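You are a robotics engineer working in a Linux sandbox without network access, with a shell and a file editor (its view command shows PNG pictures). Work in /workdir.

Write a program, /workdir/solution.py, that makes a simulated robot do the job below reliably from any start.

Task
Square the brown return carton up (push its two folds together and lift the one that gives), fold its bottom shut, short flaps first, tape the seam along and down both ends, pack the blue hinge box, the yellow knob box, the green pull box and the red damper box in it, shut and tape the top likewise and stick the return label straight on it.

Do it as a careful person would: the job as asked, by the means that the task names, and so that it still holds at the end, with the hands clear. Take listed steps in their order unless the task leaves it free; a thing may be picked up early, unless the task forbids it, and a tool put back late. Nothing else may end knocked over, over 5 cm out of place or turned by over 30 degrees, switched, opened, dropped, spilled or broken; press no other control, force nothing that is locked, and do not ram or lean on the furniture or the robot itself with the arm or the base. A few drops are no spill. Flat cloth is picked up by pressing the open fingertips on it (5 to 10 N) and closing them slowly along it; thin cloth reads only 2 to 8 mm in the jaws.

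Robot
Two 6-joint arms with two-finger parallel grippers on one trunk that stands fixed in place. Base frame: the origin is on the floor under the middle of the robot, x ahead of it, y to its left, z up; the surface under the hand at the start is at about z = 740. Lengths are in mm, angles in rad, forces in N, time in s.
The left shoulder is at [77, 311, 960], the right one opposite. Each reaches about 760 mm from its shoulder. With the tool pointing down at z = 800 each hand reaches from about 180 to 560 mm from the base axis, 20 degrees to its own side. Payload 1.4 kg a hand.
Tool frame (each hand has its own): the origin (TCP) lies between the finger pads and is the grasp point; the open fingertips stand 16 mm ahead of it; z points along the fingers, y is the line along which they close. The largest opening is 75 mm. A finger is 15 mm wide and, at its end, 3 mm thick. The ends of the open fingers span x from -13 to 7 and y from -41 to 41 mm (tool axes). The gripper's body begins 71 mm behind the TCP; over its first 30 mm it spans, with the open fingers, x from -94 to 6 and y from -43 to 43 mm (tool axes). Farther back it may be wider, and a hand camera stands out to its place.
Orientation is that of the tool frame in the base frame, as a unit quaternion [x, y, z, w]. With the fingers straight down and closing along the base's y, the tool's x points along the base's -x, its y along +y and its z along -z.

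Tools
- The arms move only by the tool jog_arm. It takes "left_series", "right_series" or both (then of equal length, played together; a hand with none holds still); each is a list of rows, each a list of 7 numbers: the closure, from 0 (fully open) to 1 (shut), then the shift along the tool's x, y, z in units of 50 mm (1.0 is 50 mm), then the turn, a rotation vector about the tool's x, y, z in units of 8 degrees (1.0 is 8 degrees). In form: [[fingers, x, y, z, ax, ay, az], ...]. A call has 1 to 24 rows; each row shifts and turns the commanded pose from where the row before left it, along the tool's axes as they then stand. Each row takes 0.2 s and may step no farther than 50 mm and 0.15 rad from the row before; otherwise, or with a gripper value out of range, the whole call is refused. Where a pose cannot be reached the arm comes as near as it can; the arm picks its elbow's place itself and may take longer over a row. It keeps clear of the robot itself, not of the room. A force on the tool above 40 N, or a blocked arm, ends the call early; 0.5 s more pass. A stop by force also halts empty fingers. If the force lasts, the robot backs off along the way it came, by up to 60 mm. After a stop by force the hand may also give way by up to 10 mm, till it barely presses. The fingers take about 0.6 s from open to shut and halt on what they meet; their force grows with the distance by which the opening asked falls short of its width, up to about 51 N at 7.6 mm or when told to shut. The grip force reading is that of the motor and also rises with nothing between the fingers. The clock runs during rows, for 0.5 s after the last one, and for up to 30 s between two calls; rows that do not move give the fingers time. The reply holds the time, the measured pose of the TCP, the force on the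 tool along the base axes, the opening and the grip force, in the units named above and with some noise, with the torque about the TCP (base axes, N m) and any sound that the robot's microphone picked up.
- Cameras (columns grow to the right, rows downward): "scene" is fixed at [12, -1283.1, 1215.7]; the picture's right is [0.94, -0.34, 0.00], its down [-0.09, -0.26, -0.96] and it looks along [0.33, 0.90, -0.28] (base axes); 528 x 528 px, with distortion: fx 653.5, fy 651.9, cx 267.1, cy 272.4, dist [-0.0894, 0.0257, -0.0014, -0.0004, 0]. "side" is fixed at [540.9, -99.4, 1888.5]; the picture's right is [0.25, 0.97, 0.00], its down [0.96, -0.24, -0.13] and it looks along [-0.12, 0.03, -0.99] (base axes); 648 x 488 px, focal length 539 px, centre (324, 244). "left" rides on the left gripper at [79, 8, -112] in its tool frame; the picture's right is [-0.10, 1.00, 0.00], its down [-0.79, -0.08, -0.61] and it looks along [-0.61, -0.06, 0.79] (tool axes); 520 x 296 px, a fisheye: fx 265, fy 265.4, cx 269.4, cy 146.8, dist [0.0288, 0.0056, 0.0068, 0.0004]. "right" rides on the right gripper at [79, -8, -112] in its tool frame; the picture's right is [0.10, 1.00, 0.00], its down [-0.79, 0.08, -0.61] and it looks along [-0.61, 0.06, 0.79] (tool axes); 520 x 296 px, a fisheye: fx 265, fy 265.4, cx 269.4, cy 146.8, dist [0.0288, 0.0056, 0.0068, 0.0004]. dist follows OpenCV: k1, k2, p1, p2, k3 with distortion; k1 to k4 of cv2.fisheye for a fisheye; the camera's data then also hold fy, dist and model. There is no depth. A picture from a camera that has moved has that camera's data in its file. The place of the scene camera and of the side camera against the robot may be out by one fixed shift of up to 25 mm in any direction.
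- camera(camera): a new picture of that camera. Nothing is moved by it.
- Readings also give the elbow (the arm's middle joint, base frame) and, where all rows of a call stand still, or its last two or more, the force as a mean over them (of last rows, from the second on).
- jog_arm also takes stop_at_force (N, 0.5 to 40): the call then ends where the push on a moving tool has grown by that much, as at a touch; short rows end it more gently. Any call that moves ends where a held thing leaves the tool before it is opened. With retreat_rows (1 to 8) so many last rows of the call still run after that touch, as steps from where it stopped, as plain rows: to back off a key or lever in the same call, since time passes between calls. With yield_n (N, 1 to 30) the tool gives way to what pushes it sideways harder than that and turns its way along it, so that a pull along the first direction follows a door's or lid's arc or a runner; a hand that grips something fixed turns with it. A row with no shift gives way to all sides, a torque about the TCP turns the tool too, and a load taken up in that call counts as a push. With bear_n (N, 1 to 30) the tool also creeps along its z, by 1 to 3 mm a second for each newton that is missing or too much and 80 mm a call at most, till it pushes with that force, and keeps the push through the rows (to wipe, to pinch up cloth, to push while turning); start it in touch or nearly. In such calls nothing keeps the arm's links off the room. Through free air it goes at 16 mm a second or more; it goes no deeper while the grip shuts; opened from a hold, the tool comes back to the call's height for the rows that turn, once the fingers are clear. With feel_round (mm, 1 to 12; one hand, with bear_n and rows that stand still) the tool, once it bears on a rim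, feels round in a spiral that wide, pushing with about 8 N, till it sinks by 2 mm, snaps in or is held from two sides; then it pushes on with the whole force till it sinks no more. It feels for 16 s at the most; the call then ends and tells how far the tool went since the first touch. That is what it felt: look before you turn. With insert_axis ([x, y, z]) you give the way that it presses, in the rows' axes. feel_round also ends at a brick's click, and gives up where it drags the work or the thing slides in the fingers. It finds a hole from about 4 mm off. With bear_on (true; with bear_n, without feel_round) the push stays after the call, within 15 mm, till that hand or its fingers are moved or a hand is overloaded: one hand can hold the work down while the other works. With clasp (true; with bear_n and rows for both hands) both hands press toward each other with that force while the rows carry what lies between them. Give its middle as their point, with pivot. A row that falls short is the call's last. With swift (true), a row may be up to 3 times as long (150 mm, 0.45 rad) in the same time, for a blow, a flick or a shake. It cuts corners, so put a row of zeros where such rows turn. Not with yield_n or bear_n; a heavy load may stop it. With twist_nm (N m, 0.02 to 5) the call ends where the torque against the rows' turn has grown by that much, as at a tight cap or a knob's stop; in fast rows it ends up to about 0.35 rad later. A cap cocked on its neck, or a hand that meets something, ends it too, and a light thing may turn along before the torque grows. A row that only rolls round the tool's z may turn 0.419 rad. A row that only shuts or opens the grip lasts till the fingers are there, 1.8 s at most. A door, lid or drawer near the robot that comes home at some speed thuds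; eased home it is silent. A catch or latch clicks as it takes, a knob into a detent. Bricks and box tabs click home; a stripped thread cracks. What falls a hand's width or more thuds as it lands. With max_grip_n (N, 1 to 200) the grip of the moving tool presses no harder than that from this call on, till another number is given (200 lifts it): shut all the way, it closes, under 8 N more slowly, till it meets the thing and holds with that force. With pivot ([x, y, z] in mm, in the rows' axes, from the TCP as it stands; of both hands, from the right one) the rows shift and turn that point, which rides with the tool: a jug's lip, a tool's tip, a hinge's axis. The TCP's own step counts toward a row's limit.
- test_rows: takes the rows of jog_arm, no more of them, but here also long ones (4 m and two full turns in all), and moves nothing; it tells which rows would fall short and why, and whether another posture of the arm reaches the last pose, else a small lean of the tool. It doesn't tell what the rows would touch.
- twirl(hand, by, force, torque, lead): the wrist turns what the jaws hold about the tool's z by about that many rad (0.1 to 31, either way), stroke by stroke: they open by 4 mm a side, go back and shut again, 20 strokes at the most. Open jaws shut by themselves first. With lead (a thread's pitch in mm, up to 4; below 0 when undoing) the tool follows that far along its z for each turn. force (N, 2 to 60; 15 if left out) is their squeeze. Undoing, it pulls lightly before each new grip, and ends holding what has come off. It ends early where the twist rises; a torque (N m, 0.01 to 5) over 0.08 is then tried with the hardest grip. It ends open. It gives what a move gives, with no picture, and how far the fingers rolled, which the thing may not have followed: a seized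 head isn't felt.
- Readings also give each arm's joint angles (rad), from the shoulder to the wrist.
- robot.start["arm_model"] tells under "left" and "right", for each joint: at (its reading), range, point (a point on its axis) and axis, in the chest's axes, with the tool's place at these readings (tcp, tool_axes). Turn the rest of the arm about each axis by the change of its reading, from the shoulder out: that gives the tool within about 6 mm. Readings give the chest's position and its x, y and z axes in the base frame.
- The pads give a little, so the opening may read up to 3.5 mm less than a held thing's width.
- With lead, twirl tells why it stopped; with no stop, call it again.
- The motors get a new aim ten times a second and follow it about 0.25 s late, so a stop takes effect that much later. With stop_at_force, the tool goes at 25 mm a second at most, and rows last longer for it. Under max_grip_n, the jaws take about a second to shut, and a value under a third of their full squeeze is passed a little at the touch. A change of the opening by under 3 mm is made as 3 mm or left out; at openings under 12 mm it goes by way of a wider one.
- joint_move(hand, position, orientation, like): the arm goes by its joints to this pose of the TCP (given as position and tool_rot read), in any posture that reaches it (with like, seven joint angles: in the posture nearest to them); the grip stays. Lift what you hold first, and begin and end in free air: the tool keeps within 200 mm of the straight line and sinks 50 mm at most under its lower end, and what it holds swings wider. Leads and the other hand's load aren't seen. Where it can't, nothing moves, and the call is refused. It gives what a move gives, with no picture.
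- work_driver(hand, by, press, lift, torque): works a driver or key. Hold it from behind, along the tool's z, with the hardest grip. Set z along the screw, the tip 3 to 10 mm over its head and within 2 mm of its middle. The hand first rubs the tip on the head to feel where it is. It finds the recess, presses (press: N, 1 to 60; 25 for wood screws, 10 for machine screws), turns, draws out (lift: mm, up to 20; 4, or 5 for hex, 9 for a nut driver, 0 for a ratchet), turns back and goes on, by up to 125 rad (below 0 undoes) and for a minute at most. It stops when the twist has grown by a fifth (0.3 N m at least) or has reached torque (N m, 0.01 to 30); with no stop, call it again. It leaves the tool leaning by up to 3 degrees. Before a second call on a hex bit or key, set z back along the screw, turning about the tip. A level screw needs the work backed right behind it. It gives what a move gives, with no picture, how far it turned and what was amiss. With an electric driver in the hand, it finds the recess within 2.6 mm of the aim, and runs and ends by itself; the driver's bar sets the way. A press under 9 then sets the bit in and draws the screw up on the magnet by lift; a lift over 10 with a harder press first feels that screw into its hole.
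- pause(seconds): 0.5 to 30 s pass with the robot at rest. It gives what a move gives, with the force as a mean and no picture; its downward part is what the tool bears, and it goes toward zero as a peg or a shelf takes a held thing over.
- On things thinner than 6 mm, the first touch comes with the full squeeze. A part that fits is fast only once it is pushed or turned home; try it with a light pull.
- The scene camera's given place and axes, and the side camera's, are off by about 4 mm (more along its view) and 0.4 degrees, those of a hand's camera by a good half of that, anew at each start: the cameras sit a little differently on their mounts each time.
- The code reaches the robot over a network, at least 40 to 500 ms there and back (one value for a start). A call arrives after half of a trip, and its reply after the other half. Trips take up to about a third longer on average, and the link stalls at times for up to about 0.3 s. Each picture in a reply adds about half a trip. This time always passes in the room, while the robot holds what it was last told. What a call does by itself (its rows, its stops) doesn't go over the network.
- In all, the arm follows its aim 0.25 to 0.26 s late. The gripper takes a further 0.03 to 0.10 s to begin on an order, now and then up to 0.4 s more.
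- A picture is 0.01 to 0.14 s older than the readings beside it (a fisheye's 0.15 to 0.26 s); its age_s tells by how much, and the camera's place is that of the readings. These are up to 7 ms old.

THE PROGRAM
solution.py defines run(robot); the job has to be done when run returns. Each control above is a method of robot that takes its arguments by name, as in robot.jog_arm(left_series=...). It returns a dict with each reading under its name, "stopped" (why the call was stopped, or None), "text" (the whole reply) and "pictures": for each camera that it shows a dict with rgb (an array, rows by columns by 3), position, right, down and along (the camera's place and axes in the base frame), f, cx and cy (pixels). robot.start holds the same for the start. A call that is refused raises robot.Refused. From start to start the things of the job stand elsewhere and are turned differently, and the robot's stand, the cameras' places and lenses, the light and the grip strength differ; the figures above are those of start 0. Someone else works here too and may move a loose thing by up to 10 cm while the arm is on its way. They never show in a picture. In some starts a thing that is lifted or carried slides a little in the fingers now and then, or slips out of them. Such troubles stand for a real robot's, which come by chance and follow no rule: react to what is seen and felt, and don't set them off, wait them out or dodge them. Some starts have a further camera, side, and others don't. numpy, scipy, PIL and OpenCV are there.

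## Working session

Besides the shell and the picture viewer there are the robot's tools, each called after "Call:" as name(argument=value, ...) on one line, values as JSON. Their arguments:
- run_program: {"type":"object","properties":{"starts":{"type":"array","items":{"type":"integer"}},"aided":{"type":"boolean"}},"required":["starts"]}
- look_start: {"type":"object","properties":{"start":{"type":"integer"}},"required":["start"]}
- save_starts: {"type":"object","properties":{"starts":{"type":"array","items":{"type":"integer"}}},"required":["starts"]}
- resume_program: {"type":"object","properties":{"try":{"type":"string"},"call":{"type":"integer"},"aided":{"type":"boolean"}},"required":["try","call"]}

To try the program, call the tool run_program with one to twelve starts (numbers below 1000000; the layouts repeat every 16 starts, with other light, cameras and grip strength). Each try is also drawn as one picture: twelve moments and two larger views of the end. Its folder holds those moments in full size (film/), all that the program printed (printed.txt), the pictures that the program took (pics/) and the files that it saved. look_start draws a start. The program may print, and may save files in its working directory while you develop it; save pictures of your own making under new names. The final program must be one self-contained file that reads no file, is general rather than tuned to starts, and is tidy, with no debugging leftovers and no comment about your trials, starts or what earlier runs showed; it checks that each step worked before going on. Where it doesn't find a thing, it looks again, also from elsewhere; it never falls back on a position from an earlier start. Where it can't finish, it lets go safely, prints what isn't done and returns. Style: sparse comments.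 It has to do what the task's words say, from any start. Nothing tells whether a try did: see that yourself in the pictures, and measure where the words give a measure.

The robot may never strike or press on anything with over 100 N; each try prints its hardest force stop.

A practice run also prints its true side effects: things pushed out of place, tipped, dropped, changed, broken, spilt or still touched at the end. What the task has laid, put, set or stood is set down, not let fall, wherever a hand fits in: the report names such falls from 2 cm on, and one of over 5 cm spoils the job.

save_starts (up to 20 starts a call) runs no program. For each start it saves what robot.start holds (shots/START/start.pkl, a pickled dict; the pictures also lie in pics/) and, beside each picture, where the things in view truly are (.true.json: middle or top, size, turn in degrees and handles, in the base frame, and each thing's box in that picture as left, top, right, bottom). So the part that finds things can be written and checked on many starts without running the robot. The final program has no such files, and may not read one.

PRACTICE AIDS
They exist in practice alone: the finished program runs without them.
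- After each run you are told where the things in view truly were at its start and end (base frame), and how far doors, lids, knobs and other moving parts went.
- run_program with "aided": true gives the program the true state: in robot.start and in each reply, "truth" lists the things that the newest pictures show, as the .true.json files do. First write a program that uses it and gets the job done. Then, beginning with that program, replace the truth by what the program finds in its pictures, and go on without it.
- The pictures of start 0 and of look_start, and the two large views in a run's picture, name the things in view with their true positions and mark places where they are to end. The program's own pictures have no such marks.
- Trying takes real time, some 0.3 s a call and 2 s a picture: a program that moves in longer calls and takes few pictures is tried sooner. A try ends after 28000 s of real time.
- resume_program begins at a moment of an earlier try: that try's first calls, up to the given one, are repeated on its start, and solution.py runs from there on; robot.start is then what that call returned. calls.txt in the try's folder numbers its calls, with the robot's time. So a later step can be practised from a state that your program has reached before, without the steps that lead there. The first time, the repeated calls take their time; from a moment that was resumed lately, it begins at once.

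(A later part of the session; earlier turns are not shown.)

```bash
cd /workdir; cat src/i_tape.py
```

```text
    # the tape gun

    def gun_ease(self, grip, *guns):
        return self.ease(self.right, [grip.on(gun).by(z * Z) for gun in guns for z in (0, 90)], .2, ['gun'], tips=False)

    def seize_gun(self, aim, force=200):
        right = self.right
        self.go(right, aim, step=15)
        self.settle(right)
        self.grip(right, 1, force)
        self.st('gun', right)
        if abs(right.opening - 22) > 5:
            raise Miss('the gun was missed')
        del self.room['gun']

    def overturn_gun(self, gun):
        """Lets the upturned gun swing loosely from its tail and lays it down on its other side."""
        right, angles = self.right, (0, *range(2, 83, 8), 90)

        def arc(spot, to_nose, low, high, drag):
            return [right.tipped(Aim(spot(153 - 283 * cos(a) + drag * a, -17, 283 * sin(a) + 22 * cos(a) - 29 + 28 * (a == 90)),
                                     down(spot.yaw + 180 * to_nose, np.interp(a, (0, 82), (low, high)))), a / 8) for a in angles]

        def ease(aims):
            return min(self.ease(right, aims, .2, ['gun'], tips=False), self.freedom(right, aims[0]) + 10)

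        options = [(to_nose, low, high + 20 * (not to_nose), drag)
                   for to_nose, low, high, drag in product((True, False), range(-10, 51, 10), (0, 10, 20), (-.3, -1.5))]
        to_nose, _, high, _ = option = choose(options, lambda option: ease(arc(gun, *option)), 10, -5, 'to lift the gun')
        up, lean = arc(gun, *option), high + (20 if to_nose else -20)
        below, blocks = -up[-1].R[2], self.blocks('gun') + self.room['robot']

        def rate(option):
            aims = arc(option[0], not to_nose, option[1], lean, .3)
            nose = aims[-1].point + aims[-1].R @ below * 250
            return min(ease(aims), self.inside_table(nose) - 25, *[distance(nose, block) - 45 for block in blocks])

        spots = [place(x, y, GUN_HEIGHT, yaw) for x, y, yaw in product(range(280, 640, 30), range(-550, -200, 30), range(0, 360, 15))]
        spots = [spot for spot in sorted(spots, key=lambda spot: norm(spot.p - self.gun_park.p)) if self.gun_room(spot) > 10]
        spot, low = choose(product(spots, (0, 20)), rate, 15, -10, 'to turn the gun over')
        back = arc(spot, not to_nose, low, lean, .3)[::-1]
        self.note('overturn', option, I(spot.p), spot.yaw, low)

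        def lay():
            self.travel(right, back[0], pace=.4)
            self.st('across', right); self.tell('red tape gun')
            self.grip(right, 1, 15)
            right.hold(GUN_WEIGHT - .5)
            self.go(right, *back[1:], step=10)
            self.st('back', right); self.tell('red tape gun')
            right.hold()
            self.grip(right, .2)
            self.go(right, back[-1].by(80 * Z), step=25)
            self.enter('gun', spot)

        self.travel(right, up[0].by(80 * Z), .2)
        self.seize_gun(up[0], 15)
        right.hold(GUN_WEIGHT - .5)
        self.put_back = lay
        self.go(right, *up[1:], step=12)
        self.grip(right, 1)
        self.st('up', right); self.tell('red tape gun')
        right.hold(GUN_WEIGHT, 125 * below, [(*way * below, 55) for way in (100, 170, 235)])
        lay()

    def lift_gun(self, grip, gun):
        right, aim = self.right, grip.on(gun)
        self.travel(right, aim.by(80 * Z), .2)
        self.check_stayed('gun', right)
        self.seize_gun(aim)
        hub = self.hub()
        right.hold(*grip.load)
        self.put_back = partial(self.lay_gun, grip, gun)
        self.go(right, aim.by(90 * Z), step=12)
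        return hub

    def take_gun(self, grip):
        """Lifts the gun; one that has come to lie awkwardly is first laid as it should."""
        for _ in range(3):
            gun = self.find('gun', self.right)
            if np.linalg.det(gun.R) < 0:
                self.overturn_gun(gun)
            elif self.gun_ease(grip, gun) > -12:
                return self.lift_gun(grip, gun)
            else:
                other = choose([GunGrip(-66, lean, to_nose) for lean in range(0, 51, 10) for to_nose in (False, True)],
                               lambda other: self.gun_ease(other, gun, self.gun_park), 12, -12, 'to take the gun')
                self.lift_gun(other, gun)
                self.lay_gun(other, self.gun_park)
        raise Trouble('the gun does not come to lie as it should')

    def hub(self):
        """Where the right camera sees the red hub of the held gun."""
        tone = self.look(self.right).tone[:100]
        return tone[..., 1] - tone[..., 2] > .4

    def lay_gun(self, grip, gun):
        right = self.right
        aim = grip.on(gun)
        self.travel(right, aim.by(90 * Z), pace=.7)
        self.go(right, aim.by(12 * Z), step=20)
        self.go(right, aim.by(-2 * Z), step=4)
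        right.hold()
        self.go(right, aim)
        self.grip(right, .2)
        self.go(right, aim.by(80 * Z), step=25)
        self.enter('gun', gun)

    def move_gun(self, gun):
        def work():
            self.take_gun(self.carry_grip)
            self.lay_gun(self.carry_grip, gun)
        self.handle(self.right, 'gun', work)

    def gun_room(self, gun, keep=()):
        """How freely the gun would lie there."""
        balls = gun(GUN_BALLS[:, :3])
        return min(min((distance(balls, b) - GUN_BALLS[:, 3]).min() for b in [*self.blocks('gun'), *keep]),
                   (self.inside_table(balls) + (30, 20, 10, 0, -10, -40, 0, 30, 60, 60)).min())

    def park_gun(self):
        """Lays the gun down turned, clear of the work, so that it can be taken with the camera toward its nose."""
        right = self.right
        self.gun_home = self.gun_home or self.places['gun']
        self.carry_grip = grip = choose([GunGrip(-66, lean, False) for lean in (10, 20, 30)],
                                        lambda g: self.gun_ease(g, self.gun_home), 12, -10, 'to take the gun')
        self.tape_spot = choose(TAPE_SPOTS, lambda spot: distance(spot(0, -END - 20, 60), self.room['feeder'][0]), 45, 0, 'to tape')
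        keep = [self.tape_spot.block((-105, -135, 0), (150, 260, 200))]

        def rate(gun):
            room = self.gun_room(gun, keep)
            aims = [g.on(gun).by(z * Z) for g in (grip, TAPING) for z in (0, 90)]
            return room - 100 if room < 0 else min(room, self.ease(right, aims, .2, ['gun', 'table']))

        spots = sorted(product(range(200, 560, 10), range(-640, -200, 20), (*range(-140, -20, 10), *range(40, 130, 10))),
                       key=lambda s: norm(vec(*s) - (330, -400, -80)))
        self.gun_park = choose((place(x, y, GUN_HEIGHT, yaw) for x, y, yaw in spots), rate, 18, 2, 'to lay the gun aside')
        self.note('park', self.gun_park.p, self.gun_park.yaw)
        self.move_gun(self.gun_park)

    def roll(self, top, *rows, hold=None):
        """Rolls through rows of y, z, steepness, facing and force; the left hand may hold against it. Tells where it ends."""
        paths = {self.right: [TAPING.rolling(top, *row) for row in ramp(*rows, step=(9, 7, 3, 30, 2.5))]}
        if hold:
            paths[self.left] = [hold.push(hold.force - .5 * aim.force) for aim in paths[self.right]]
        self.follow(paths, free=True)
        self.note('roller', I(top.local(self.right.pose(TAPING.roller))), I(rows[-1]), self.right.pull, self.left.pull)
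        return top.local(self.right.pose(TAPING.roller))

    def stand_for_tape(self, height):
        """At the left end the right arm is at full stretch and close to the trunk, so the carton's place matters."""
        def rate(spot, yaws=(-1.5, 1.5)):
            tops = [place(*spot(0, 0, height + CARD), spot.yaw + yaw) for yaw in yaws]
            return self.ease(self.right, [TAPING.rolling(top, END + 5, z, 5) for top in tops for z in (0, -LEG)], 1, ['carton'])

        spots = [place(*(self.tape_spot.p + (x, y, 0)), self.tape_spot.yaw + yaw)
                 for y, x, yaw in product((0, -8), (4, 10, 16, 22), (1, 2, 3))]
        goal = choose(spots, rate, 9, -np.inf, 'to tape')
        self.note('tape spot', I(goal.p), goal.yaw, round(rate(goal)), round(rate(self.carton, [0])))
        self.stand_at(goal, height, 1.3, lambda spot: rate(spot, [0]) > min(rate(goal), 9) - 4)

    def start_tape(self, height):
        """Takes the gun and holds the flaps shut."""
        left, right = self.arms
        self.stand_for_tape(height)
        rim = self.rim(height)

        def raise_gun():
            hub = self.take_gun(TAPING)
            self.travel(right, TAPING.rolling(rim, -220, 200 - height, 70), pace=.7)
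            change = (hub ^ self.hub()).sum() / (hub.sum() + 1)
            self.note('hub', hub.sum(), round(change, 2))
            if change > .2:
                self.put_back()
                raise Miss('the gun slid in the fingers')

        self.handle(right, 'gun', raise_gun)

        def flatten(z, force=0):
            return Aim(rim(0, 10, z), rim.R @ down(-90, 45), vec(4, 0, 16), -force * Z)

        self.travel(left, flatten(80), .25)
        self.go(left, flatten(40), flatten(25, 8), step=8)
        left.closure = .5
        self.go(left, flatten(CARD, 14), flatten(CARD, 18), step=6)
        self.st('flattened', left); self.tell('red tape gun')
        if self.miss(left)[2] < -14:
            self.go(left, flatten(CARD), flatten(80), step=10)
            self.put_back()
            self.fold_long(height)
            raise Trouble('the flaps do not go down')
        self.carton_stands(self.carton, height, CARD)
        top = Place(rim(0, 0, CARD), rim.R)
        self.travel(right, TAPING.rolling(top, -END - 25, -LEG + 30, 80), pace=.7)
        return top

    def first_leg(self, top):
        """Rolls up the right end and hops round the corner in one stroke, since the arm is at its softest there."""
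        right, y = self.right, 23 - HALF_L
        self.roll(top, (-END - 25, -LEG + 30, 80, -90, 0), (-END - 10, -LEG, 80, -90, 0), (-END - 3, -LEG, 80, -90, 0))
        stroke = [TAPING.rolling(top, *row) for row in ramp(
            (-END, -LEG, 80, -90, 0), (-END, -LEG, 80, -90, 6.5), (-END, -17, 80, -90, 6.5), (-END, -6, 80, -90, 1),
            (-END, 18, 80, -90, 0), (y, 18, 78, 0, 0), (y, 12, 78, 0, 6), step=(12, 8.5, 3, 90, 2.2))]
        self.play({right: [aim.push(aim.force + right.pull) for aim in stroke]})
        self.note('stroke', len(stroke), I(top.local(right.pose(TAPING.roller)))); self.tell()
        if self.roll(top, (y, 12, 78, 0, 6), (y, 12, 78, 0, 9))[2] < -8:
            raise Trouble('the roller slipped off the corner')
        self.roll(top, (y, 12, 78, 0, 9), (-70, 12, 70, 0, 12))

    def tape_seam(self, top):
        left = self.left
        self.go(left, left.aim.push(NONE), left.aim.push(NONE).by(top.R @ vec(0, 60, 40)))
        self.travel(left, ALOFT, 1)
        self.roll(top, (-70, 12, 70, 0, 12), (20, 12, 55, 0, 11), (HALF_L - 8, 12, 30, 0, 10), (HALF_L - 5, 12, 28, 0, 0),
                  (END, 14, 20, 45, 0), (END + 5, 0, 15, 90, 0))

    def end_tape(self, top):
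        """Tapes down the left end while the left hand holds the carton, and cuts."""
        left, right = self.arms

        def way(steep):
            return [TAPING.rolling(top, END, z, steep) for z in (-20, -LEG)]

        low = choose(range(0, 26, 5), lambda steep: self.ease(right, way(steep), skip=['carton']), 3, -8, 'to end the tape')
        self.roll(top, (END + 5, 0, 15, 90, 0), (END + 5, -20, low, 90, 0))
        holds = [Aim(top(18, y, 0), down(yaw, 32, -12), vec(3, 2, 16)) for y, yaw in product((10, -10), (-20, -5))]
        hold = choose(holds, lambda a: self.ease(left, [a, a.by(30 * Z)], 1, ['carton'], way(low)), 35, 10, 'to hold the carton')
        self.note('hold', top.local(hold.point), I(hold.R[:, 2] * 100))
        self.travel(left, hold.by(35 * Z))
        self.go(left, hold.by(3 * Z), step=12)
        self.follow({left: [hold.push(-force * Z) for force in (3, 7, 11, 11)]}, free=True)
        self.st('hold', left); self.tell('red tape gun'); self.call('camera', camera='scene')
        self.roll(top, (END + 5, -20, low, 90, 0), (END, -20, low, 90, 1), (END, -22, low, 90, 7),
                  (END, -LEG, low, 90, 7), (END, -LEG, low, 90, 0), hold=hold.push(-11 * Z))
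        self.st('hold', left); self.tell('red tape gun'); self.call('camera', camera='scene')
        self.go(left, hold, hold.by(35 * Z))
        self.travel(left, ALOFT)

    def cut_tape(self, top):
        self.go(self.right, TAPING.rolling(top, END + 6, -LEG, 30), TAPING.rolling(top, END + 25, -LEG + 10, 55),
                TAPING.rolling(top, END + 90, 30, 55), step=15, swing=5)

    def tape(self, height):
        top = self.start_tape(height)
        self.first_leg(top)
        self.tape_seam(top)
        self.end_tape(top)
        self.cut_tape(top)
        self.handle(self.right, 'gun', lambda: 'gun' in self.room or self.lay_gun(TAPING, self.gun_park))
        self.find_carton(Stance(height, *SHUT))

    def return_gun(self):
        self.move_gun(self.gun_home)

    def gun_is_back(self):
        gun, home = self.find('gun', self.right), self.gun_home
        return norm(gun.p - home.p) < 22 and np.diag(home.R.T @ gun.R).min() > cos(15)
```

```bash
cd /workdir; cat src/g_eyes.py; cat dev.py
```

```text
class Eyes(Rig):
    """Finds the things and keeps track of them."""

    doubted = NONE

    def rest(self, *arms):
        for arm in arms:
            aim = Aim(vec(270, 460 * arm.sign, 980), down(35 * arm.sign, 15))
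            if norm(arm.pose.p - aim.point) > 30:
                self.travel(arm, aim)

    def look(self, arm):
        self.wait(.5)
        return View(arm, self.other(arm), self.call('camera', camera=arm.name)['pictures'][arm.name])

    def outlooks(self, arm, target, near, far, closure, steep=0):
        """Some comfortable aims from which the camera sees target, looking down at least so steeply."""
        aims = (arm.gaze(target, way, down(heading(target - arm.base) + yaw, lean, side))
                for way, yaw, lean, side in self.random.uniform((near, -75, -25, -35), (far, 75, 55, 35), (400, 4)))
        aims = (aim for aim in aims if -aim.R[2] @ unit(aim.at - arm.lens) > sin(steep))
        aims = (aim for aim in aims if self.ease(arm, [aim], closure, partner=None) > 20 and self.freedom(arm, aim) > 0)
        return list(islice(aims, 12))

    def tour(self, arm, aims, closure):
        views = []
        while aims:
            self.travel(arm, aims.pop(np.argmin([norm(arm.joints(aim) - arm.q) for aim in aims])), closure)
            views.append(self.look(arm))
        return views

    def sweep(self, arm, rounds):
        """Views of the arm's side of the table, from postures that differ as much as they can."""
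        aims, postures = [], [arm.q]
        for x, y in [*product((330, 520, 720), (-40, 250, 520))] * rounds:
            options = self.outlooks(arm, vec(x, y * arm.sign, TABLE + 30), 280, 480, 1)
            if options:
                aims.append(max(options, key=lambda aim: norm(arm.joints(aim) - postures, axis=1).min()))
                postures.append(arm.joints(aims[-1]))
        views = self.tour(arm, aims, 1)
        self.rest(arm)
        return views

    def circle(self, arm, target, count, near=260, far=380, steep=0):
        """Views of target from directions that differ as much as they can."""
        options = self.outlooks(arm, target, near, far, 0, steep)
        ways, picked = np.array([aim.R @ unit(aim.at - arm.lens) for aim in options]), []
        for _ in options[:count]:
            picked.append(cdist(ways, np.vstack([ways[picked], ways.mean(0)])).min(1).argmax())
        return self.tour(arm, [options[i] for i in picked], 0)

    def each(self, arms, gather):
        views = []
        for arm in arms:
            if len(arms) > 1:
                self.rest(self.other(arm))
            views += gather(arm)
        return views

    def inside_table(self, points):
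        return -distance(points * (1, 1, 0), self.table.block((-340, -600, -2000), (340, 600, 2000)))

    def blocks(self, *skip):
        return [block for name, blocks in self.room.items() if name not in ('table', 'robot', *skip) for block in blocks]

    def enter(self, name, spot):
        self.places[name] = spot
        if name in BOXES:
            corners = [(-BOXES[name] / 2, BOXES[name] / 2)]
        else:
            corners = {'carton': [((-112, -128, 0), (262, 128, 12))], 'feeder': [((-60, -84, 0), (60, 58, 77))],
                       'gun': [((-153, -29, -29), (-15, -5, 20)), ((-18, -46, -29), (92, 63, 29)),
                               ((92, -62, -29), (153, 0, 29))]}[name]
        self.room[name] = [spot.block(*pair) for pair in corners]

    def showing(self, views, name, middle):
        """The best views of the thing's middle, with what stands in front of it masked."""
        def shows(view):
            foot = view.eye.p * (1, 1, 0) + middle * Z
            view.hide([b for b in self.blocks(name, 'unseen', 'work') if distance(foot, b) < norm(foot - middle) - 30])
            return view.sees(middle)

        views = sorted(views, key=lambda view: norm(view.eye.p - middle) ** 2 / max((view.eye.p - middle)[2], 1))
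        return list(islice(filter(shows, views), 12)) or views

    def refine(self, views, name, starts, rise=1, side=1):
        """The thing's place near one of the starts, and how well it fits; side -1 is for the upturned gun."""
        look = LOOKS[name] if side > 0 else UPTURNED

        def spot(x, lift=1):
            return Place(vec(x[0], x[1], TABLE + look.z + lift * x[3]), turn(Z, x[2]) * (1, side, 1))

        def best(starts):
            return fit(views, lambda x: spot(x)(look.plates), [(*start, 0) for start in starts], (15, 15, 10, rise), look.contrast)

        views = self.showing(views, name, vec(*starts[0][:2], TABLE + 20))
        x, quality = best(starts)
        if name == 'carton' and self.slots(views, spot(x), 110) > self.slots(views, spot(x), 40) + .1:
            x, quality = best([(*spot(x)(150, 0, 0)[:2], x[2] + 180)])
        return spot(x, rise > 1), quality

    @staticmethod
    def slots(views, flat, x):
        """How dark a line runs there between the flaps; only this tells the flat carton from itself turned about."""
        points = flat(np.stack(np.meshgrid(x + np.r_[-24, -14:15:2, 24], np.r_[-115:-55:10, 65:125:10], 9), -1)[:, :, 0])
        depths = [0]
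        for view in views:
            tone, seen = view.sample(view.tone, view.project(points))
            light = tone[seen.all(1), :, 0]
            depths += list(light[:, [0, -1]].min(1) - light.min(1))
        return np.percentile(depths, 70)

    def search(self, views, name, rise=1, odds=lambda points: 1, side=1):
        """Tries the likeliest places on the table's map, and more of them while none fits well."""
        look, found = LOOKS[name] if side > 0 else UPTURNED, []
        for view in views:
            view.hide(self.blocks(name, 'unseen', 'work') + self.room['robot'][:1])
        overhang = 150 if name == 'gun' else 20
        chart = mosaic(views, look.level, look.likeness) * (self.inside_table(GRID) > -overhang) * odds(GRID)
        for starts, score in islice(spotted(chart, look.stamp * (1, side, 1), look.yaws), 10):
            spot, quality = self.refine(views, name, starts[:look.tries], rise, side)
            found.append((spot, quality * odds(spot.p) * (self.inside_table(spot.p) > 8 - overhang / 7), score))
            if len(found) > 2 and max(f[1] for f in found) > .45:
                break
        return max(found, key=lambda f: f[1] * f[2] ** .5)[:2]

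    def judge(self, views, name, stray):
        """The thing's place, given that it has hardly strayed farther than that. A gun may lie upside down."""
        def odds(points):
            return 1 / (1 + (norm((points - old.p)[..., :2], axis=-1) / stray) ** 4)

        whiten(views)
        old = self.places[name]
        found = [self.search(views, name, odds=odds), self.refine(views, name, [(*old.p[:2], old.yaw)])]
        if name == 'gun' and max(quality for _, quality in found) < .5:
            spot, quality = self.search(views, name, odds=odds, side=-1)
            found.append((spot, 1.3 * quality))  # its side plate hides part of the outline
        return max(found, key=lambda option: option[1])

    def find(self, name, *arms):
        """Looks at the thing from near by, and from farther round if it does not show."""
        look = LOOKS[name]
        middle = self.places[name]((look.plates.min((0, 1)) + look.plates.max((0, 1))) / 2)
        for stray, gather in ((220, lambda arm: self.circle(arm, middle, 4 // len(arms))),
                              (300, lambda arm: self.circle(arm, middle, 5, 380, 480)), (900, lambda arm: self.sweep(arm, 1))):
            self.views = self.each(arms, gather)
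            spot, quality = self.judge(self.views, name, stray)
            self.report(name, self.views, spot, quality)
            if quality > .4:
                self.enter(name, spot)
                return spot
        raise Trouble(f'the {name} is not to be seen')

    def check_stayed(self, name, *arms):
        """Checks in the hands' present pictures that the thing lies where it was found, unless that was found twice."""
        old, views = self.places[name], [self.look(arm) for arm in arms]
        spot, quality = self.refine(views, name, [(*old.p[:2], old.yaw)])
        self.report(name + ' hover', views, spot, quality)
        if quality > .4 and norm(spot.p - old.p) < 10:
            return spot
        if norm(old.p - self.doubted) > 6:
            self.doubted = old.p
            raise Miss(f'the {name} has moved')
        return old

    def handle(self, arm, name, work):
        """Does the work, and begins it anew whenever the thing is missed or slips away."""
        for _ in range(6):
            try:
                return work()
            except Miss as miss:
                self.note('MISS', miss)
                if name not in self.room:
                    old = self.places[name]
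                    self.enter(name, Place(vec(*arm.pose(arm.centre)[:2], old.p[2]), old.R))
                arm.hold()
                self.grip(arm, 0)
                lifted = arm.aim.push(NONE).by(max(TABLE + 110 - arm.aim.point[2], 0) * Z)
                self.go(arm, choose([arm.tipped(lifted, a) for a in (0, 10, 20)], arm.reach, 18, -np.inf, 'to draw back'), step=20)
        raise Trouble(f'the {name} cannot be kept in the hand')

    def find_card(self, points):
        """The instruction card is the plane that most of the high points lie in."""
        points = points[(points[:, 2] > TABLE + 85) & (self.inside_table(points) > -60)]
        for width in (60, 25, 12, 8):
            middle = np.median(points, 0)
            normal = np.linalg.eigh(np.cov(points.T))[1][:, 0]
            points = points[np.abs((points - middle) @ normal) < width]
        card = Place(middle, frame(normal * np.sign(normal[0]), Z))
        low, high = np.percentile(card.local(points), (.5, 99.5), axis=0)
        self.room['card'] = [card.block((low[0] - 130, low[1] - 40, -3), (high[0] + 25, high[1] + 40, 150))]

    def survey(self):
        """Calibrates the arms and finds everything on the table."""
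        floor = place(0, 0, TABLE)
        self.room = {'robot': self.room['robot'], 'table': self.room['table'],
                     'unseen': [floor.block((160, -900, 0), (1200, 900, 110)), floor.block((560, -900, 0), (1200, 900, 320))]}
        self.rest(self.right, self.left)
        views = self.sweep(self.left, 2) + self.sweep(self.right, 2)
        self.take_stock(views)
        self.dump("survey", views)

    def take_stock(self, views):
        points = calibrate(self.arms, views)
        whiten(views)
        wood = mosaic(views, 0, like(NONE, (30, 150, 150)))
        x, y, yaw = next(spotted(wood, plate((-340, -600, 0), 680 * X, 1200 * Y)[None], range(-15, 16)))[0][0]
        self.table, self.places, self.qualities = place(x, y, 0, yaw), {}, []
        low = np.mean([TABLE + LOOKS[name].z - self.search(views, name, 6)[0].p[2] for name in ('gun', 'carton')])
        self.level(views, place(0, 0, low))
        self.find_card(points + low * Z)
        for name in LOOKS:
            spot, quality = self.search(views, name, 3)
            self.qualities.append(quality)
            if quality < .35:
                raise Trouble(f'the {name} is not to be seen')
            self.enter(name, spot)
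        feet = np.array([spot.p - LOOKS[name].z * Z for name, spot in self.places.items()])
        middle = feet.mean(0)
        slope = np.linalg.lstsq(np.vstack([(feet - middle)[:, :2], 100 * np.eye(2)]), np.r_[(feet - middle)[:, 2], 0, 0], rcond=None)[0]
        R = spin(vec(-slope[1], slope[0], 0))
        self.level(views, Place(vec(*middle[:2], TABLE) - R @ middle, R))
        for name, spot in self.places.items():
            self.enter(name, self.refine(views, name, [(*spot.p[:2], spot.yaw)])[0])
        del self.room['unseen']

    def level(self, views, change):
        for view in views:
            view.eye = Place(change(view.eye.p), change.R @ view.eye.R)
        for arm in self.arms:
            arm.tune(np.r_[arm.faults[:16], rotvec(change.R @ arm.seat.R)[:2], change(arm.seat.p) - arm.base])
            arm.aim, arm.aim_q = Aim(*arm.pose), arm.q

    def carton_lies(self, lying, length, shear=0):
        self.carton = lying
        x, y = (length + FLAP) / 2, HALF_L + HALF_W * abs(sin(shear))
        self.room['carton'] = [lying.block((-x, -y, 0), (x, y, 2 * HALF_W * cos(shear)))]

    def carton_stands(self, spot, height, flaps):
        self.carton = spot
        self.room['carton'] = [spot.block((-HALF_W, -HALF_L, 0), (HALF_W, HALF_L, height + flaps))]

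    def fit_shell(self, views, stance):
        """The squared carton's x, y, yaw, shear and flap angles, and how well they fit."""
        old, (height, lying, shorts, longs, shears) = self.carton, stance
        views = self.showing(views, 'carton', old(0, 0, 80 if lying else height - 40))

        def best(starts):
            return fit(views, lambda x: shell(x, height, lying), starts, (30, 30, 9, 4, 8, 8, 8, 8), ON_WOOD, creases=.6)

        for yaws in ((0,), (0, -18, 18, -36, 36)):
            x = best([(*old(x, y, 0)[:2], old.yaw + yaw, shear, *(longs[0], shorts[0]) * 2)
                      for x, y, yaw, shear in product(range(-100, 101, 50), range(-100, 101, 50), yaws, shears)])[0]
            x, quality = best([(*x[:4], *angles) for angles in product(longs, shorts, repeat=2)])
            if quality > .58:
                break
        return x, quality

    def find_carton(self, *stances):
        """Looks at the squared carton from both sides and takes the stance that fits best."""
        middle = self.carton(0, 0, 80 if stances[0].lying else stances[0].height - 40)
        for count, near, steep, enough in ((3, 370, 40, .52), (4, 400, 30, .48), (5, 320, 20, .44)):
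            self.views = self.each(self.arms, lambda arm: self.circle(arm, middle, count, near, near + 110, steep))
            x, quality, stance = max(((*self.fit_shell(self.views, s), s) for s in stances), key=lambda found: found[1])
            self.report_shell(self.views, x, quality, *stance[:4])
            if quality > enough:
                break
        else:
            raise Trouble('the carton is not to be seen')
        self.stance, self.shear, self.longs, self.shorts = stance, x[3], x[4::2], x[5::2]
        if stance.lying:
            self.carton_lies(place(x[0], x[1], TABLE, x[2]), stance.height, x[3])
        else:
            self.carton_stands(place(x[0], x[1], TABLE, x[2]), stance.height, FLAP * cos(x[4:].min()) + 4)

    def rim(self, height):
        return Place(self.carton(0, 0, height), self.carton.R)

    def tape_shown(self, height):
        """The share of the seam and of either end on which the last views show tape."""
        top, shares = self.rim(height + CARD), []
        for normal, start, end in ((Z, -105 * Y, 105 * Y), *[(s * Y, vec(0, s * HALF_L, -10), vec(0, s * HALF_L, -36)) for s in (-1, 1)]):
            points = top(np.linspace(start, end, 20)[:, None] + np.outer((-58, -8, 8, 58), X))
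            shown, covered = np.zeros((2, len(points)), bool)
            for view in self.views:
                tone, seen = view.sample(view.tone, view.project(points))
                orange, seen = tone @ (0, 1, 1), seen.all(1) & (unit(view.eye.p - points[:, 0]) @ top.R @ normal > .25)
                shown |= seen
                covered |= seen & (orange[:, 1:3].min(1) - orange[:, ::3].mean(1) > .14)
            shares.append((covered | ~shown).mean())
        self.note('tape', I(100 * vec(*shares)))
        return min(shares)

    def box_inside(self, name, view):
        """Whether the box's colour shows in the carton; the brightest spots there count as white."""
        tone, seen = view.sample(view.tone, view.project(self.carton(np.stack(np.mgrid[-68:69, -104:105, 50:51], -1)[:, :, 0])))
        tone = tone[seen]
        area = LOOKS[name].likeness(tone - tone[tone[:, 0] >= np.percentile(tone[:, 0], 96)].mean(0)).sum()
        self.note('inside', name, round(area))
        return area > 230

    def box_slide(self, name, held, view):
        """How far the box has slid lengthwise from held, its place in the hand, as its white face shows."""
        size, hand, view.free = BOXES[name], view.arm.pose, np.ones_like(view.free)
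        face = plate(size * (-.44, -.44, .5), .88 * size * X, .88 * size * Y)[None]
        x, quality = fit([view], lambda x: hand(held(Place(vec(x[0], x[3], x[1]), turn(Y, x[2]))(face))),
                         [(x, 0, 0, 0) for x in np.linspace(-.5, .5, 7) * size[0]], (12, 8, 12, 2), -LOOKS[name].contrast / 2)
        self.report_slide(name, held, view, x, quality)
        return x[0] if quality > .35 else 0

    def find_label(self, views, spot, droop=0):
        """The label's place near spot, or None."""
        def label(x):
            return Place(vec(x[0], x[1], x[3]), turn(Z, x[2]) @ turn(X, -x[4]) @ turn(Y, x[5]))

        for view in views:
            view.hide([])
        starts = [(*spot.p[:2], spot.yaw + yaw, spot.p[2], droop, 0) for yaw in (0, -15, 15)]
        spread = 20, 20, 9, *((6, 6, 3) if droop else (1.5, .5, .5))
        x, quality = fit(views, lambda x: label(x)(LABEL_WHITE), starts, spread, vec(2, -1, -2))
        self.report_label(views, x, quality)
        return label(x) if quality > .4 else None
"""Development harness: logging, checkpoints, truth."""
import sys,pickle,os,glob,time,traceback
sys.path.insert(0,'/workdir')
import prog
from prog import *
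np.set_printoptions(precision=1,suppress=True,linewidth=200)
I=lambda v: np.round(v).astype(int)
CAL={12:[-1.1,.14,.6,.95,-1.82,.4, .1,-.1,1.1,1.2,1.3,-4.8]}
STD=[h+'_'+k for h in ('left','right') for k in ('position','tool_rot','wrist_force','torque','opening','gripper_force','joint angles','elbow')]+['stopped','clock','chest position','chest axes','text','pictures','truth','sound']
NAME={'carton':'carton','gun':'red tape gun','feeder':'label feeder','label':'return label','blue':'blue hinge box','yellow':'yellow knob box','green':'green pull box','red':'red damper box'}
def shell_truth(T,h,lying):
    m=(T['carton']['centre']+T['back wall']['centre'])/2; yaw=wrap(T['carton']['yaw']+90,180); c=place(*m[:2],0,yaw)
    if lying: c=Place(c(-(76-(h-101))/2,0,0),c.R)
    end='bottom' if h==LEGS else 'top'; A=[]
    for side in (FAR,LEFT,NEAR,RIGHT):
        dirn=c.R@turn(Z,side)@X
        if lying: A.append(0); continue
        k=max((k for k in T if k.endswith(end+' flap')),key=lambda k:(T[k]['centre']-m)@dirn); A.append(T[k]['now'])
    o=c.local(T['back wall']['centre'])-c.local(T['carton']['centre']); o=o*np.sign(o[2 if lying else 0])
    return np.r_[c.p[:2],yaw,deg(np.arcsin(np.clip(o[1]/153.5,-1,1))),A]
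class Dev:
    n=0; W=place(0,0,0);  quiet=False; clock=0; keep=False
    def say(s,*a):
        with open('log.txt','a') as f: print(*a,file=f)
    def note(s,*a): s.say(f'[{s.n} {s.clock:.0f}s]',*a)
    def call(s,control,**args):
        r=super().call(control,**args); s.n+=1; s.clock=r.get('clock',s.clock); s.take(r)
        if control=='camera' and s.keep:
            c=dict(r['pictures'][args['camera']]); c.update(cam=args['camera'],n=s.n,truth=r.get('truth'))
            pickle.dump(c,open(f'shot_{s.n:04d}_{c["cam"]}.pkl','wb'))
        extra=[f'{k[:70]}: {str(v)[:110]}' for k,v in r.items() if k not in STD and not any(w in k for w in ('allow a turn','taken','mean force','stops so far','stopped in')) and control!='camera']
        if extra or r.get('stopped'): s.note(r.get('stopped') or '',*extra)
        if r.get('stopped') and 'held thing' not in r['stopped'] or 'thud' in str(r.get('heard')):
            for a in s.arms: a.name in str(r.get("stopped")) and s.note("  at",a.name[0],I(deg(a.q)),'p',I(a.pose.p),'told',I(a.told.p),'sent',I(a.sent.p),'F',I(a.force),'o',round(a.opening))
            if s.T: s.tell()
        return r
    def take(s,r):
        if not hasattr(s,'T'): s.T={}
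        for t in r.get('truth') or []:
            t=dict(t)
            for k in ('centre','top','pivot','handles'):
                if k in t: t[k]=s.W(np.array(t[k],float))
            if 'yaw' in t: t['yaw']=round(t['yaw']+s.W.yaw,1)
            s.T[t['name'].replace('brown return ','').replace('carton ','')]=t
    def st(s,tag,*arms):
        for a in arms: s.note(tag,a.name[0],I(a.pose(a.aim.at)),'miss',I(s.miss(a)),I(deg(rotvec(a.aim.R@a.pose.R.T))),'F',I(a.force),'o',round(a.opening))
    def tell(s,*names,cam='scene',tag=''):
        if not s.T: return
        if cam: s.keep=True; s.call('camera',camera=cam); s.keep=False
        c=s.T['carton']; o=f"{tag} carton {I(c['centre'])} yaw {c['yaw']:.0f} tilt {c['tilt']} |"
        for n,t in sorted(s.T.items()):
            if 'now' in t and n!='back wall' and abs(t['now'])>.9: o+=' '+''.join(w[0] for w in n.split()[:2])+' %.0f'%t['now']
        for n in names:
            n=next((k for k in s.T if k.startswith(n+' ') and k.endswith('box')),n)
            if n in s.T: o+=f" | {n} {I(s.T[n]['centre'])} {s.T[n].get('yaw')} {s.T[n].get('tilt')}"
        s.note(o)
    def save(s,name):
        s.wait(.5); d={k:v for k,v in s.__dict__.items() if k not in ('robot','put_back')}
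        pickle.dump(d,open(f'ck_{name}.pkl','wb')); s.note('CHECKPOINT',name)
    def load(s,run,name):
        s.__dict__.update(pickle.load(open(glob.glob(f'/workdir/runs/{run}*/ck_{name}.pkl')[0],'rb')))
        if 'flaps' in s.__dict__ and 'shorts' not in s.__dict__: s.longs,s.shorts=s.flaps[::2],s.flaps[1::2]
    def align(s):
        if not s.T: return
        ns=['carton',*BOXES]; A=np.array([s.places[n].p[:2] for n in ns]); B=np.array([s.T[NAME[n]]['centre'][:2] for n in ns])
        k=norm(A-B,axis=1)<30; A,B=A[k],B[k]
        a,b=A-A.mean(0),B-B.mean(0); th=deg(np.arctan2(np.sum(b[:,0]*a[:,1]-b[:,1]*a[:,0]),np.sum(a*b)))
        s.W=Place(np.r_[A.mean(0),0]-turn(Z,th)@np.r_[B.mean(0),0],turn(Z,th)); T=list(s.T.values()); s.take(dict(truth=T))
        s.note('survey',I(s.W.p),round(th,1),*[f'{n} {s.err(n,s.places[n])} q{q*100:.0f}' for n,q in zip(LOOKS,s.qualities)])
    def err(s,n,spot):
        t=s.T.get(NAME[n])
        return I(np.r_[(spot.p-t['centre'])[:2],wrap(spot.yaw-t['yaw'],180 if n in BOXES else 360)]) if t else ''
    def report(s,name,views,spot,q):
        s.note('found',name,I(np.r_[spot.p[:2],spot.yaw]),'err',s.err(name.split()[0],spot),f'q{q*100:.0f}'); s.dump(name,views)
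    def report_shell(s,views,x,q,h,lying,shorts,longs):
        s.note('shell',I(x),'err',I(x-shell_truth(s.T,h,lying)) if 'back wall' in s.T else '',f'q{q*100:.0f}')
        s.dump('lying' if lying else 'rim',views,height=h,short=shorts[0],long=longs[0],shorts=shorts,longs=longs,x=x,q=q)
    def report_slide(s,name,held,view,x,q):
        t=s.T.get(NAME[name]); hand=view.arm.pose
        s.note('slide',name,I(x),'true',I(held.local(hand.local(t['centre']))) if t else '',f'q{q*100:.0f}'); s.dump('slide_'+name,[view],held=held,hand=hand)
    def report_label(s,views,x,q):
        s.note('label',I(x),'err',s.err('label',place(x[0],x[1],0,x[2])),f'q{q*100:.0f}'); s.dump('label',views,x=x)
    def dump(s,name,views,**k):
        for v in views: v.__dict__.pop('tone',None)
        pickle.dump(dict(views=views,T=s.T,room=s.room,places=s.places,table=s.table,carton=getattr(s,'carton',None),**k),open(f'views_{s.n:04d}_{name.replace(" ","_")}.pkl','wb'))
def guard(job,f):
    try: f(job)
    except Exception: job.note(traceback.format_exc()[-900:])
```

```bash
cd /workdir; cat src/b_arm.py src/c_rig.py
```

```text
# ---------------------------------------------------------------- the arms

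UPPER, FORE, WRIST, CRANK = 264, 252.2, 74.1, rad(13.76)
ROLL_POINT = vec(-44, 0, -166.3)
RANGE = rad(vec([-148, 173], [-88, 118], [2, 175], [-88, 88], [2, 178], [-118, 118]))
STIFFNESS = vec(80, 80, 80, 10, 10, 10)
BACKLASH = rad(vec(.25, .45, .52, .45, .45, .43))
FLEX = rad(vec(0, .04, .04, .33, .6, 0))
TIP = vec(0, 0, 15)
OPENING = 75
HAND, FINGER_ENDS, FINGERS = slice(10, None), slice(10, 16), range(10, 20)
TABLE = 740

Chain = namedtuple('Chain', 'p R points axes')


class Arm:
    def __init__(self, name, reading):
        self.name, self.sign = name, 1 if name == 'left' else -1
        self.base = vec(*reading['chest position']) + vec(60, 300 * self.sign, 0)
        self.lens = vec(79, 8 * self.sign, -112)
        self.closure, self.adrift, self.pull = 0., False, NONE
        self.tune(np.zeros(21))
        self.hold()
        self.read(reading)
        self.rebase()

    def tune(self, faults):
        self.faults = faults
        self.offset, self.mount, self.optics, tilt, shift = np.split(faults, (6, 12, 16, 18))
        self.seat = Place(self.base + shift, spin(np.r_[tilt, 0]))

    def hold(self, weight=0, centre=NONE, balls=()):
        self.weight, self.centre, self.balls = weight, centre, np.reshape(balls, (-1, 4))
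        self.laden = weight > 0

    def read(self, reading):
        key = self.name + '_'
        self.told = Place(vec(*reading[key + 'position']), Rotation.from_quat(reading[key + 'tool_rot']).as_matrix())
        self.told_q = vec(*reading[key + 'joint angles'])[[0, 1, 3, 4, 5, 6]]
        if self.name == 'left':
            self.told_q = self.told_q * vec(-1, 1, 1, 1, -1, -1) + vec(0, 0, 0, 0, np.pi, 0)
        self.opening, self.force = reading[key + 'opening'], vec(*reading[key + 'wrist_force'])

    def rebase(self):
        self.sent, self.aim, self.aim_q, self.play = self.told, Aim(*self.pose), self.q, np.zeros(6)

    def chain(self, q, told=False):
        seat = Place(self.base, np.eye(3)) if told else self.seat
        q, (ahead, left, up) = np.moveaxis(q, -1, 0)[..., None], seat.R.T
        out, across = np.cos(q[0]) * ahead + np.sin(q[0]) * left, np.cos(q[0]) * left - np.sin(q[0]) * ahead
        upper, fore, wrist = (np.sin(a) * out + np.cos(a) * up for a in (q[1], q[1] + q[2] - CRANK, q[1] + q[2] + q[3]))
        points = np.cumsum([seat.p + 0 * out, 20 * out, UPPER * upper, FORE * fore, WRIST * wrist, 0 * out], 0)
        below = np.cross(across, wrist)
        z, flank = np.sin(q[4]) * wrist + np.cos(q[4]) * across, np.sin(q[4]) * across - np.cos(q[4]) * wrist
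        R = np.stack([np.cos(q[5]) * below + np.sin(q[5]) * flank, np.cos(q[5]) * flank - np.sin(q[5]) * below, z], -1)
        axes = np.stack([up + 0 * out, across, across, across, below, z], -2)
        return Chain(points[5] - R @ ROLL_POINT, R, np.moveaxis(points, 0, -2), axes)

    def joints(self, aim):
        w = self.seat.local(aim.tcp + aim.R @ ROLL_POINT)
        q0 = np.arctan2(w[1], w[0])
        c, s = np.cos(q0), np.sin(q0)
        L = vec([c, s, 0], [-s, c, 0], [0, 0, 1]) @ self.seat.R.T @ aim.R
        pitch = np.arctan2(-L[2, 2], L[0, 2])
        out, up = np.hypot(w[0], w[1]) - 20 - WRIST * np.cos(pitch), w[2] + WRIST * np.sin(pitch)
        d = np.hypot(out, up)
        lift, bend = np.arccos(np.clip([(d ** 2 + UPPER ** 2 - FORE ** 2) / (2 * d * UPPER),
                                        (d ** 2 - UPPER ** 2 - FORE ** 2) / (2 * UPPER * FORE)], -1, 1))
        q1, q2 = np.arctan2(out, up) - lift, bend + CRANK
        below = vec(-np.sin(pitch), 0, -np.cos(pitch)) @ L
        return vec(q0, q1, q2, wrap(pitch + np.pi / 2 - q1 - q2, 2 * np.pi), np.arccos(np.clip(L[1, 2], -1, 1)),
                   np.arctan2(-below[1], below[0]))

    def leeway(self, q):
        """Degrees left to a joint's end, a straight elbow or a locked wrist."""
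        q = q - self.offset
        limits = RANGE + rad(vec([0, 0], [0, 0], [20, 0], [0, 0], [6, -6], [0, 0]))
        return deg(np.minimum(q - limits[:, 0], limits[:, 1] - q)).min(-1)

    def reach(self, *aims):
        return min(self.leeway(self.joints(a)) for a in aims)

    def levers(self, chain, point):
        return np.cross(chain.axes, point - chain.points)

    def bearing(self, chain):
        return self.levers(chain, chain.p + chain.R @ self.centre)[:, 2] * self.weight / 1000

    def give(self, chain, aim):
        """How far the joints yield to the load and the aim's force."""
        levers = self.levers(chain, chain.p + chain.R @ aim.at)
        return (levers @ aim.force / 1000 + chain.axes @ aim.torque + self.bearing(chain)) / STIFFNESS

    def lead(self, aim):
        q = self.joints(aim)
        return q - self.error(q) + self.give(self.chain(q), aim)

    def eased(self):
        """The motors' pose with a long lead shortened by what the joints' friction bears; the arm stays put."""
        q = self.joints(Aim(*self.sent))
        chain = self.chain(q)
        up = self.levers(chain, chain.p)[:, 2]
        lead, soft = self.give(chain, self.aim) @ up, up / STIFFNESS
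        if self.weight < GUN_WEIGHT or abs(lead) < 41:
            return self.sent
        return Place(*self.chain(q - 22 * np.sign(lead) * soft / (soft @ up))[:2])

    def row(self, step):
        self.sent = Place(self.sent(step[:3] * 50), self.sent.R @ spin(rad(step[3:] * 8)))
        return [self.closure, *step.tolist()]

    def error(self, q):
        """True joint angles minus the motors' readings."""
        c = self.chain(q)
        links = [((c.points[1] + c.points[2]) / 2, 13.7, 1), ((c.points[2] + c.points[3]) / 2, 9.8, 2),
                 (c.points[4], 4.9, 3), (c.p + c.R @ vec(-45, 0, -100), 8.8, 5)]
        own = sum(self.levers(c, p)[:, 2] * weight * (np.arange(6) <= last) for p, weight, last in links) / 1000
        return self.offset - FLEX * (own + self.bearing(c))

    @property
    def q(self):
        return self.told_q + self.error(self.told_q)

    @property
    def pose(self):
        told, true = self.chain(self.told_q, True), self.chain(self.q)
        return Place(self.told.p + true.p - told.p, true.R @ told.R.T @ self.told.R)

    def command(self, aim):
        """The motors' pose that brings the soft, slack arm to aim."""
        q = self.joints(aim)
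        change = q - self.aim_q
        most = np.maximum(1, np.abs(self.play) - np.abs(change) / rad(3))
        self.play = np.clip(self.play + change / rad(.25), -most, most)
        self.aim, self.aim_q = aim, q
        q = self.lead(aim) + BACKLASH * self.play
        return Place(*self.chain(np.clip(q, RANGE[:, 0] + .005, RANGE[:, 1] - .005), True)[:2])

    def compliance(self, point):
        levers = self.levers(self.chain(self.aim_q), point)
        return levers.T @ (levers / STIFFNESS[:, None]) / 1000

    def tipped(self, aim, angle):
        """The aim with the tool tipped away from the shoulder, which spares the wrist."""
        return aim._replace(R=turn(turn(Z, heading(aim.point - self.base)) @ Y, -angle) @ aim.R)

    def gaze(self, target, way, R):
        """The aim that has target that far from the camera, in the free part of its picture."""
        return Aim(target, R, self.lens + way * vec(-.45, -.045 * self.sign, .89))

    def body(self, q, closure=None):
        """Centres and radii of balls that cover the arm and what it holds."""
        gap = OPENING / 2 * (1 - (self.closure if closure is None else closure))
        finger = [(0, 2, 10, 6), (-3, 3, -4, 10), (-10, 4, -24, 15), (-8, 6, -52, 15), (-34, 6, -52, 18)]
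        hand = [(x, s * min(gap + y, 44 - r), z, r) for x, y, z, r in finger for s in (-1, 1)]
        hand += [(x, y, -92, 22) for x in (-15, -44, -73) for y in (-30, 0, 30)]
        hand += [(-44, 0, -128, 38), (-44, 0, -170, 42), (15, 0, -122, 14), (45, 0, -124, 14), (*self.lens - 9 * Z, 22)]
        hand = np.vstack([hand, self.balls])
        c = self.chain(q)
        shoulder, elbow, wrist = (c.points[..., i, :] for i in (1, 2, 3))
        fore = unit(wrist - elbow)
        top = np.cross(fore, c.axes[..., 1, :])
        links = [(shoulder + t * (elbow - shoulder), r) for t, r in ((.4, 36), (.7, 36), (1, 48))]
        links += [(elbow + a * fore + b * top, r) for a, b, r in ((10, 55, 48), (80, 40, 40), (135, 28, 32),
                                                                  (190, 15, 36), (FORE, 0, 42))]
        links += [(c.points[..., 4, :] - a * c.axes[..., 4, :], r) for a, r in ((0, 42), (60, 38))]
        centres = c.p[..., None, :] + hand[:, :3] @ np.swapaxes(c.R, -1, -2)
        return np.concatenate([np.stack([p for p, _ in links], -2), centres], -2), np.r_[[r for _, r in links], hand[:, 3]]


class Rig:
    """Moves the arms in true coordinates, round what is known of the room."""

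    def __init__(self, robot):
        self.robot = robot
        self.arms = self.left, self.right = Arm('left', robot.start), Arm('right', robot.start)
        self.random = np.random.default_rng(0)
        chest = place(*robot.start['chest position'])
        self.room = {'robot': [chest.block((-150, -440, -190), (160, 440, -102)),
                               chest.block((-85, -40, -100), (-5, 40, 700))],
                     'table': [chest.block((160, -900, -400), (1200, 900, TABLE - chest.p[2]))]}

    def other(self, arm):
        return self.right if arm is self.left else self.left

    def call(self, control, **args):
        try:
            reply = getattr(self.robot, control)(**args)
        except self.robot.Refused as refusal:
            raise Trouble(f'{control} was refused: {refusal}')
        if 'left_position' in reply:
            for arm in self.arms:
                arm.read(reply)
        return reply

    def wait(self, seconds):
        self.call('pause', seconds=seconds)

    def resync(self, arm):
        """After a stop the motors' aim is not known; this sets it to where the arm is."""
        for goal in [Place(arm.told.p + up * vec(.5, 0, 1), arm.told.R) for up in (0, 25, 60)]:
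            with suppress(Trouble):
                if arm.adrift:
                    self.call('joint_move', hand=arm.name, position=goal.p.tolist(),
                              orientation=Rotation.from_matrix(goal.R).as_quat().tolist())
                    arm.sent, arm.adrift = goal, False

    @staticmethod
    def add_row(series, goal):
        """Adds a row toward the goal to each arm's series; tells whether it gets there."""
        steps = {arm: np.r_[arm.sent.local(to.p) / 50, deg(rotvec(arm.sent.R.T @ to.R)) / 8] for arm, to in goal.items()}
        n = int(max(max(norm(step[:3]) / .98, norm(step[3:]) / 1.06) for step in steps.values())) + 1
        for arm, step in steps.items():
            series[arm].append(arm.row(step / n))
        return n == 1

    def play(self, paths, **options):
        """Runs one list of aims for each arm in step with each other."""
        goals = [{arm: arm.command(path[min(i, len(path) - 1)]) for arm, path in paths.items()}
                 for i in range(max(map(len, paths.values())))]
        before = {arm: arm.sent for arm in self.arms}
        while goals:
            series, owed = {arm: [] for arm in goals[0]}, [goals]
            while goals and len(owed) < 24:
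                goals = goals[self.add_row(series, goals[0]):]
                owed.append(goals)
            eased = {arm: arm.eased() for arm in series}
            if any(eased[arm] is not arm.sent for arm in series):
                self.add_row(series, eased)
            reply = self.call('jog_arm', **{arm.name + '_series': rows for arm, rows in series.items()}, **options)
            for arm in self.arms:
                if reply['stopped'] or any(k.startswith(arm.name) and 'out of reach' in k for k in reply):
                    arm.sent, arm.adrift = arm.sent if arm.weight and not reply['stopped'] else arm.told, True
            if reply['stopped']:
                let_go = re.search(r'row (\d+) \((\w+) hand\): the held thing left', reply['stopped'])
                if let_go and not getattr(self, let_go[2]).laden:
                    for arm in self.arms:
                        self.resync(arm)
                    goals = [{**before, **goal} for goal in owed[int(let_go[1]) - 1]]
                    continue
                for arm in self.arms:
                    arm.rebase()
                raise (Miss if let_go else Trouble)(reply['stopped'])

    def move(self, paths, step=40, swing=7.5, **options):
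        """Straight lines through the aims; several arms reach their aims together."""
        rows = {arm: [] for arm in paths}
        for i in range(max(map(len, paths.values()))):
            legs = {arm: between((rows[arm] or [arm.aim])[-1], path[min(i, len(path) - 1)], step, swing)
                    for arm, path in paths.items()}
            n = max(map(len, legs.values()))
            for arm, leg in legs.items():
                rows[arm] += between((rows[arm] or [arm.aim])[-1], leg[-1], step, swing, n)
        self.play(rows, **options)

    def go(self, arm, *aims, **options):
        self.move({arm: aims}, **options)

    def grip(self, arm, closure, force=200):
        arm.closure = closure
        self.play({arm: [arm.aim]}, max_grip_n=force)

    def miss(self, arm):
        return arm.aim.point - arm.pose(arm.aim.at)

    def settle(self, *arms):
        """Takes up the joints' slack in free air."""
        for _ in range(2):
            off = [arm for arm in arms if norm(self.miss(arm)) > 1.2]
            for arm in off:
                e = arm.aim_q - arm.q
                more = np.where(e * arm.play > 0, arm.play + e / BACKLASH, np.sign(e) * .8)
                arm.play = np.clip(np.where(np.abs(e) < rad(.08), arm.play, more), -4, 4)
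            if off:
                self.play({arm: [arm.aim] for arm in off})

    def follow(self, paths, free=False, gain=.6, most=12):
        """Aim by aim, with a pull that grows against the miss; if free, only across the aim's force."""
        for i in range(max(map(len, paths.values()))):
            aims = {arm: path[min(i, len(path) - 1)] for arm, path in paths.items()}
            across = {arm: np.linalg.svd([aim.force])[2][1:] if free and aim.force.any() else np.eye(3)
                      for arm, aim in aims.items()}
            pull = {arm: axes.T @ axes @ arm.pull for arm, axes in across.items()}
            self.play({arm: [aim.push(aim.force + pull[arm], aim.torque)] for arm, aim in aims.items()})
            for arm, axes in across.items():
                give = axes @ arm.compliance(arm.aim.point) @ axes.T + .3 * np.eye(len(axes))
                force = pull[arm] + gain * axes.T @ np.linalg.solve(give, axes @ self.miss(arm))
                arm.pull = force * min(1, most / (norm(force) + 1e-9))

    def gaps(self, arm, q, closure=None, skip=(), partner=None):
        """Room left between each ball of the arm and each obstacle; partner lists the other arm's aims."""
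        centres, radii = arm.body(q, closure)
        gaps = [distance(centres, block) for name, blocks in self.room.items() if name not in skip for block in blocks]
        shoulder = norm(centres - arm.base, axis=-1) - 65
        shoulder[..., :2] = 1000
        gaps.append(shoulder)
        other = self.other(arm)
        for posture in [other.q] if partner is None else map(other.joints, partner):
            balls, size = other.body(posture)
            gaps.append((cdist(centres.reshape(-1, 3), balls) - size).min(1).reshape(centres.shape[:-1]))
        return np.stack(gaps, -1) - radii[:, None]

    def ease(self, arm, aims, closure=None, skip=(), partner=(), tips=True):
        """Above 0 where all aims are in reach and clear; larger is more comfortable."""
        q = np.array([arm.joints(aim) for aim in aims])
        leeway = arm.leeway(q).min()
        if leeway < 0:
            return leeway - 100
        gaps = self.gaps(arm, q, closure, skip, partner)
        return min(2 * leeway, (gaps if tips else np.delete(gaps, FINGER_ENDS, 1)).min())

    def freedom(self, arm, *aims):
        """Above 0 where the elbow is bent enough to be steady, and the robot lets the hand come so near itself."""
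        q = np.array([arm.joints(aim) for aim in aims]) - arm.offset
        centres, radii = arm.body(q, 0)
        gaps = np.minimum(distance(centres, self.room['robot'][0]) - 28, norm(centres - arm.base, axis=-1) - 77) - radii
        return min(deg(q[:, 2]).min() - 44, gaps[:, HAND].min())

    def route(self, arm, goal, skip):
        ends = np.array([arm.q, goal])
        for margin, count in ((22, 0), (22, 120), (8, 300)):
            need = self.gaps(arm, ends, skip=skip).min(0)
            need = np.minimum(need, np.r_[[margin] * (need.shape[1] - 1), margin + 25]) - 3

            def clear(q):
                return (self.gaps(arm, q, skip=skip) > need).all((-1, -2))

            nodes = [arm.joints(Aim(*arm.chain(q)[:2]).back(back).by(up * Z))
                     for q in ends for back, up in product((0, 50, 110), (0, 60, 140))]
            spread = self.random.choice([.1, .25, .5], (count, 1)) * vec(1, .7, .7, 1.2, 1.2, 1)
            mixed = ends[0] + np.clip(self.random.uniform(-.4, 1.4, (count, 1)), 0, 1) * (goal - ends[0])
            nodes = np.vstack([nodes, mixed + spread * self.random.normal(size=(count, 6))])
            nodes = np.vstack([ends, nodes[(arm.leeway(nodes) > 2) & clear(nodes)]])
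            path = shortest(nodes, vec(2, 2, 1.5, 1, 1, .7) / .07, clear)
            if path is not None:
                return path
        raise Trouble(f'the {arm.name} arm finds no free way')

    def travel(self, arm, aim, closure=None, skip=(), pace=1., tries=3):
        """Through free air to aim, by whatever way is clear."""
        if arm.reach(aim) < -2:
            raise Trouble(f'a place is out of the {arm.name} arm\'s reach')
        if arm.adrift:
            arm.rebase()
            self.resync(arm)
        arm.closure, arm.pull = arm.closure if closure is None else closure, NONE
        path, rows = self.route(arm, arm.joints(aim), skip), []
        for a, b in zip(path, path[1:]):
            c = arm.chain(np.linspace(a, b, 21))
            rate = max(norm(np.diff(c.p, axis=0), axis=1).max() / 46,
                       norm(np.diff(c.R, axis=0), axis=(1, 2)).max() / .195, np.abs(b - a).max() / 5)
            c = arm.chain(np.linspace(a, b, int(20 * rate / pace) + 2))
            rows += [Aim(p, R) for p, R in zip(c.p, c.R)][0 if rows else 1:]
        try:
            self.play({arm: rows[:-1] + [aim]})
            if arm.adrift:
                raise Trouble(f'the {arm.name} arm falls short')
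        except Trouble as trouble:
            if isinstance(trouble, Miss) or tries == 1 or norm(arm.force) > 15:
                raise
            self.travel(arm, aim, closure, skip, pace / 2, tries - 1)
```

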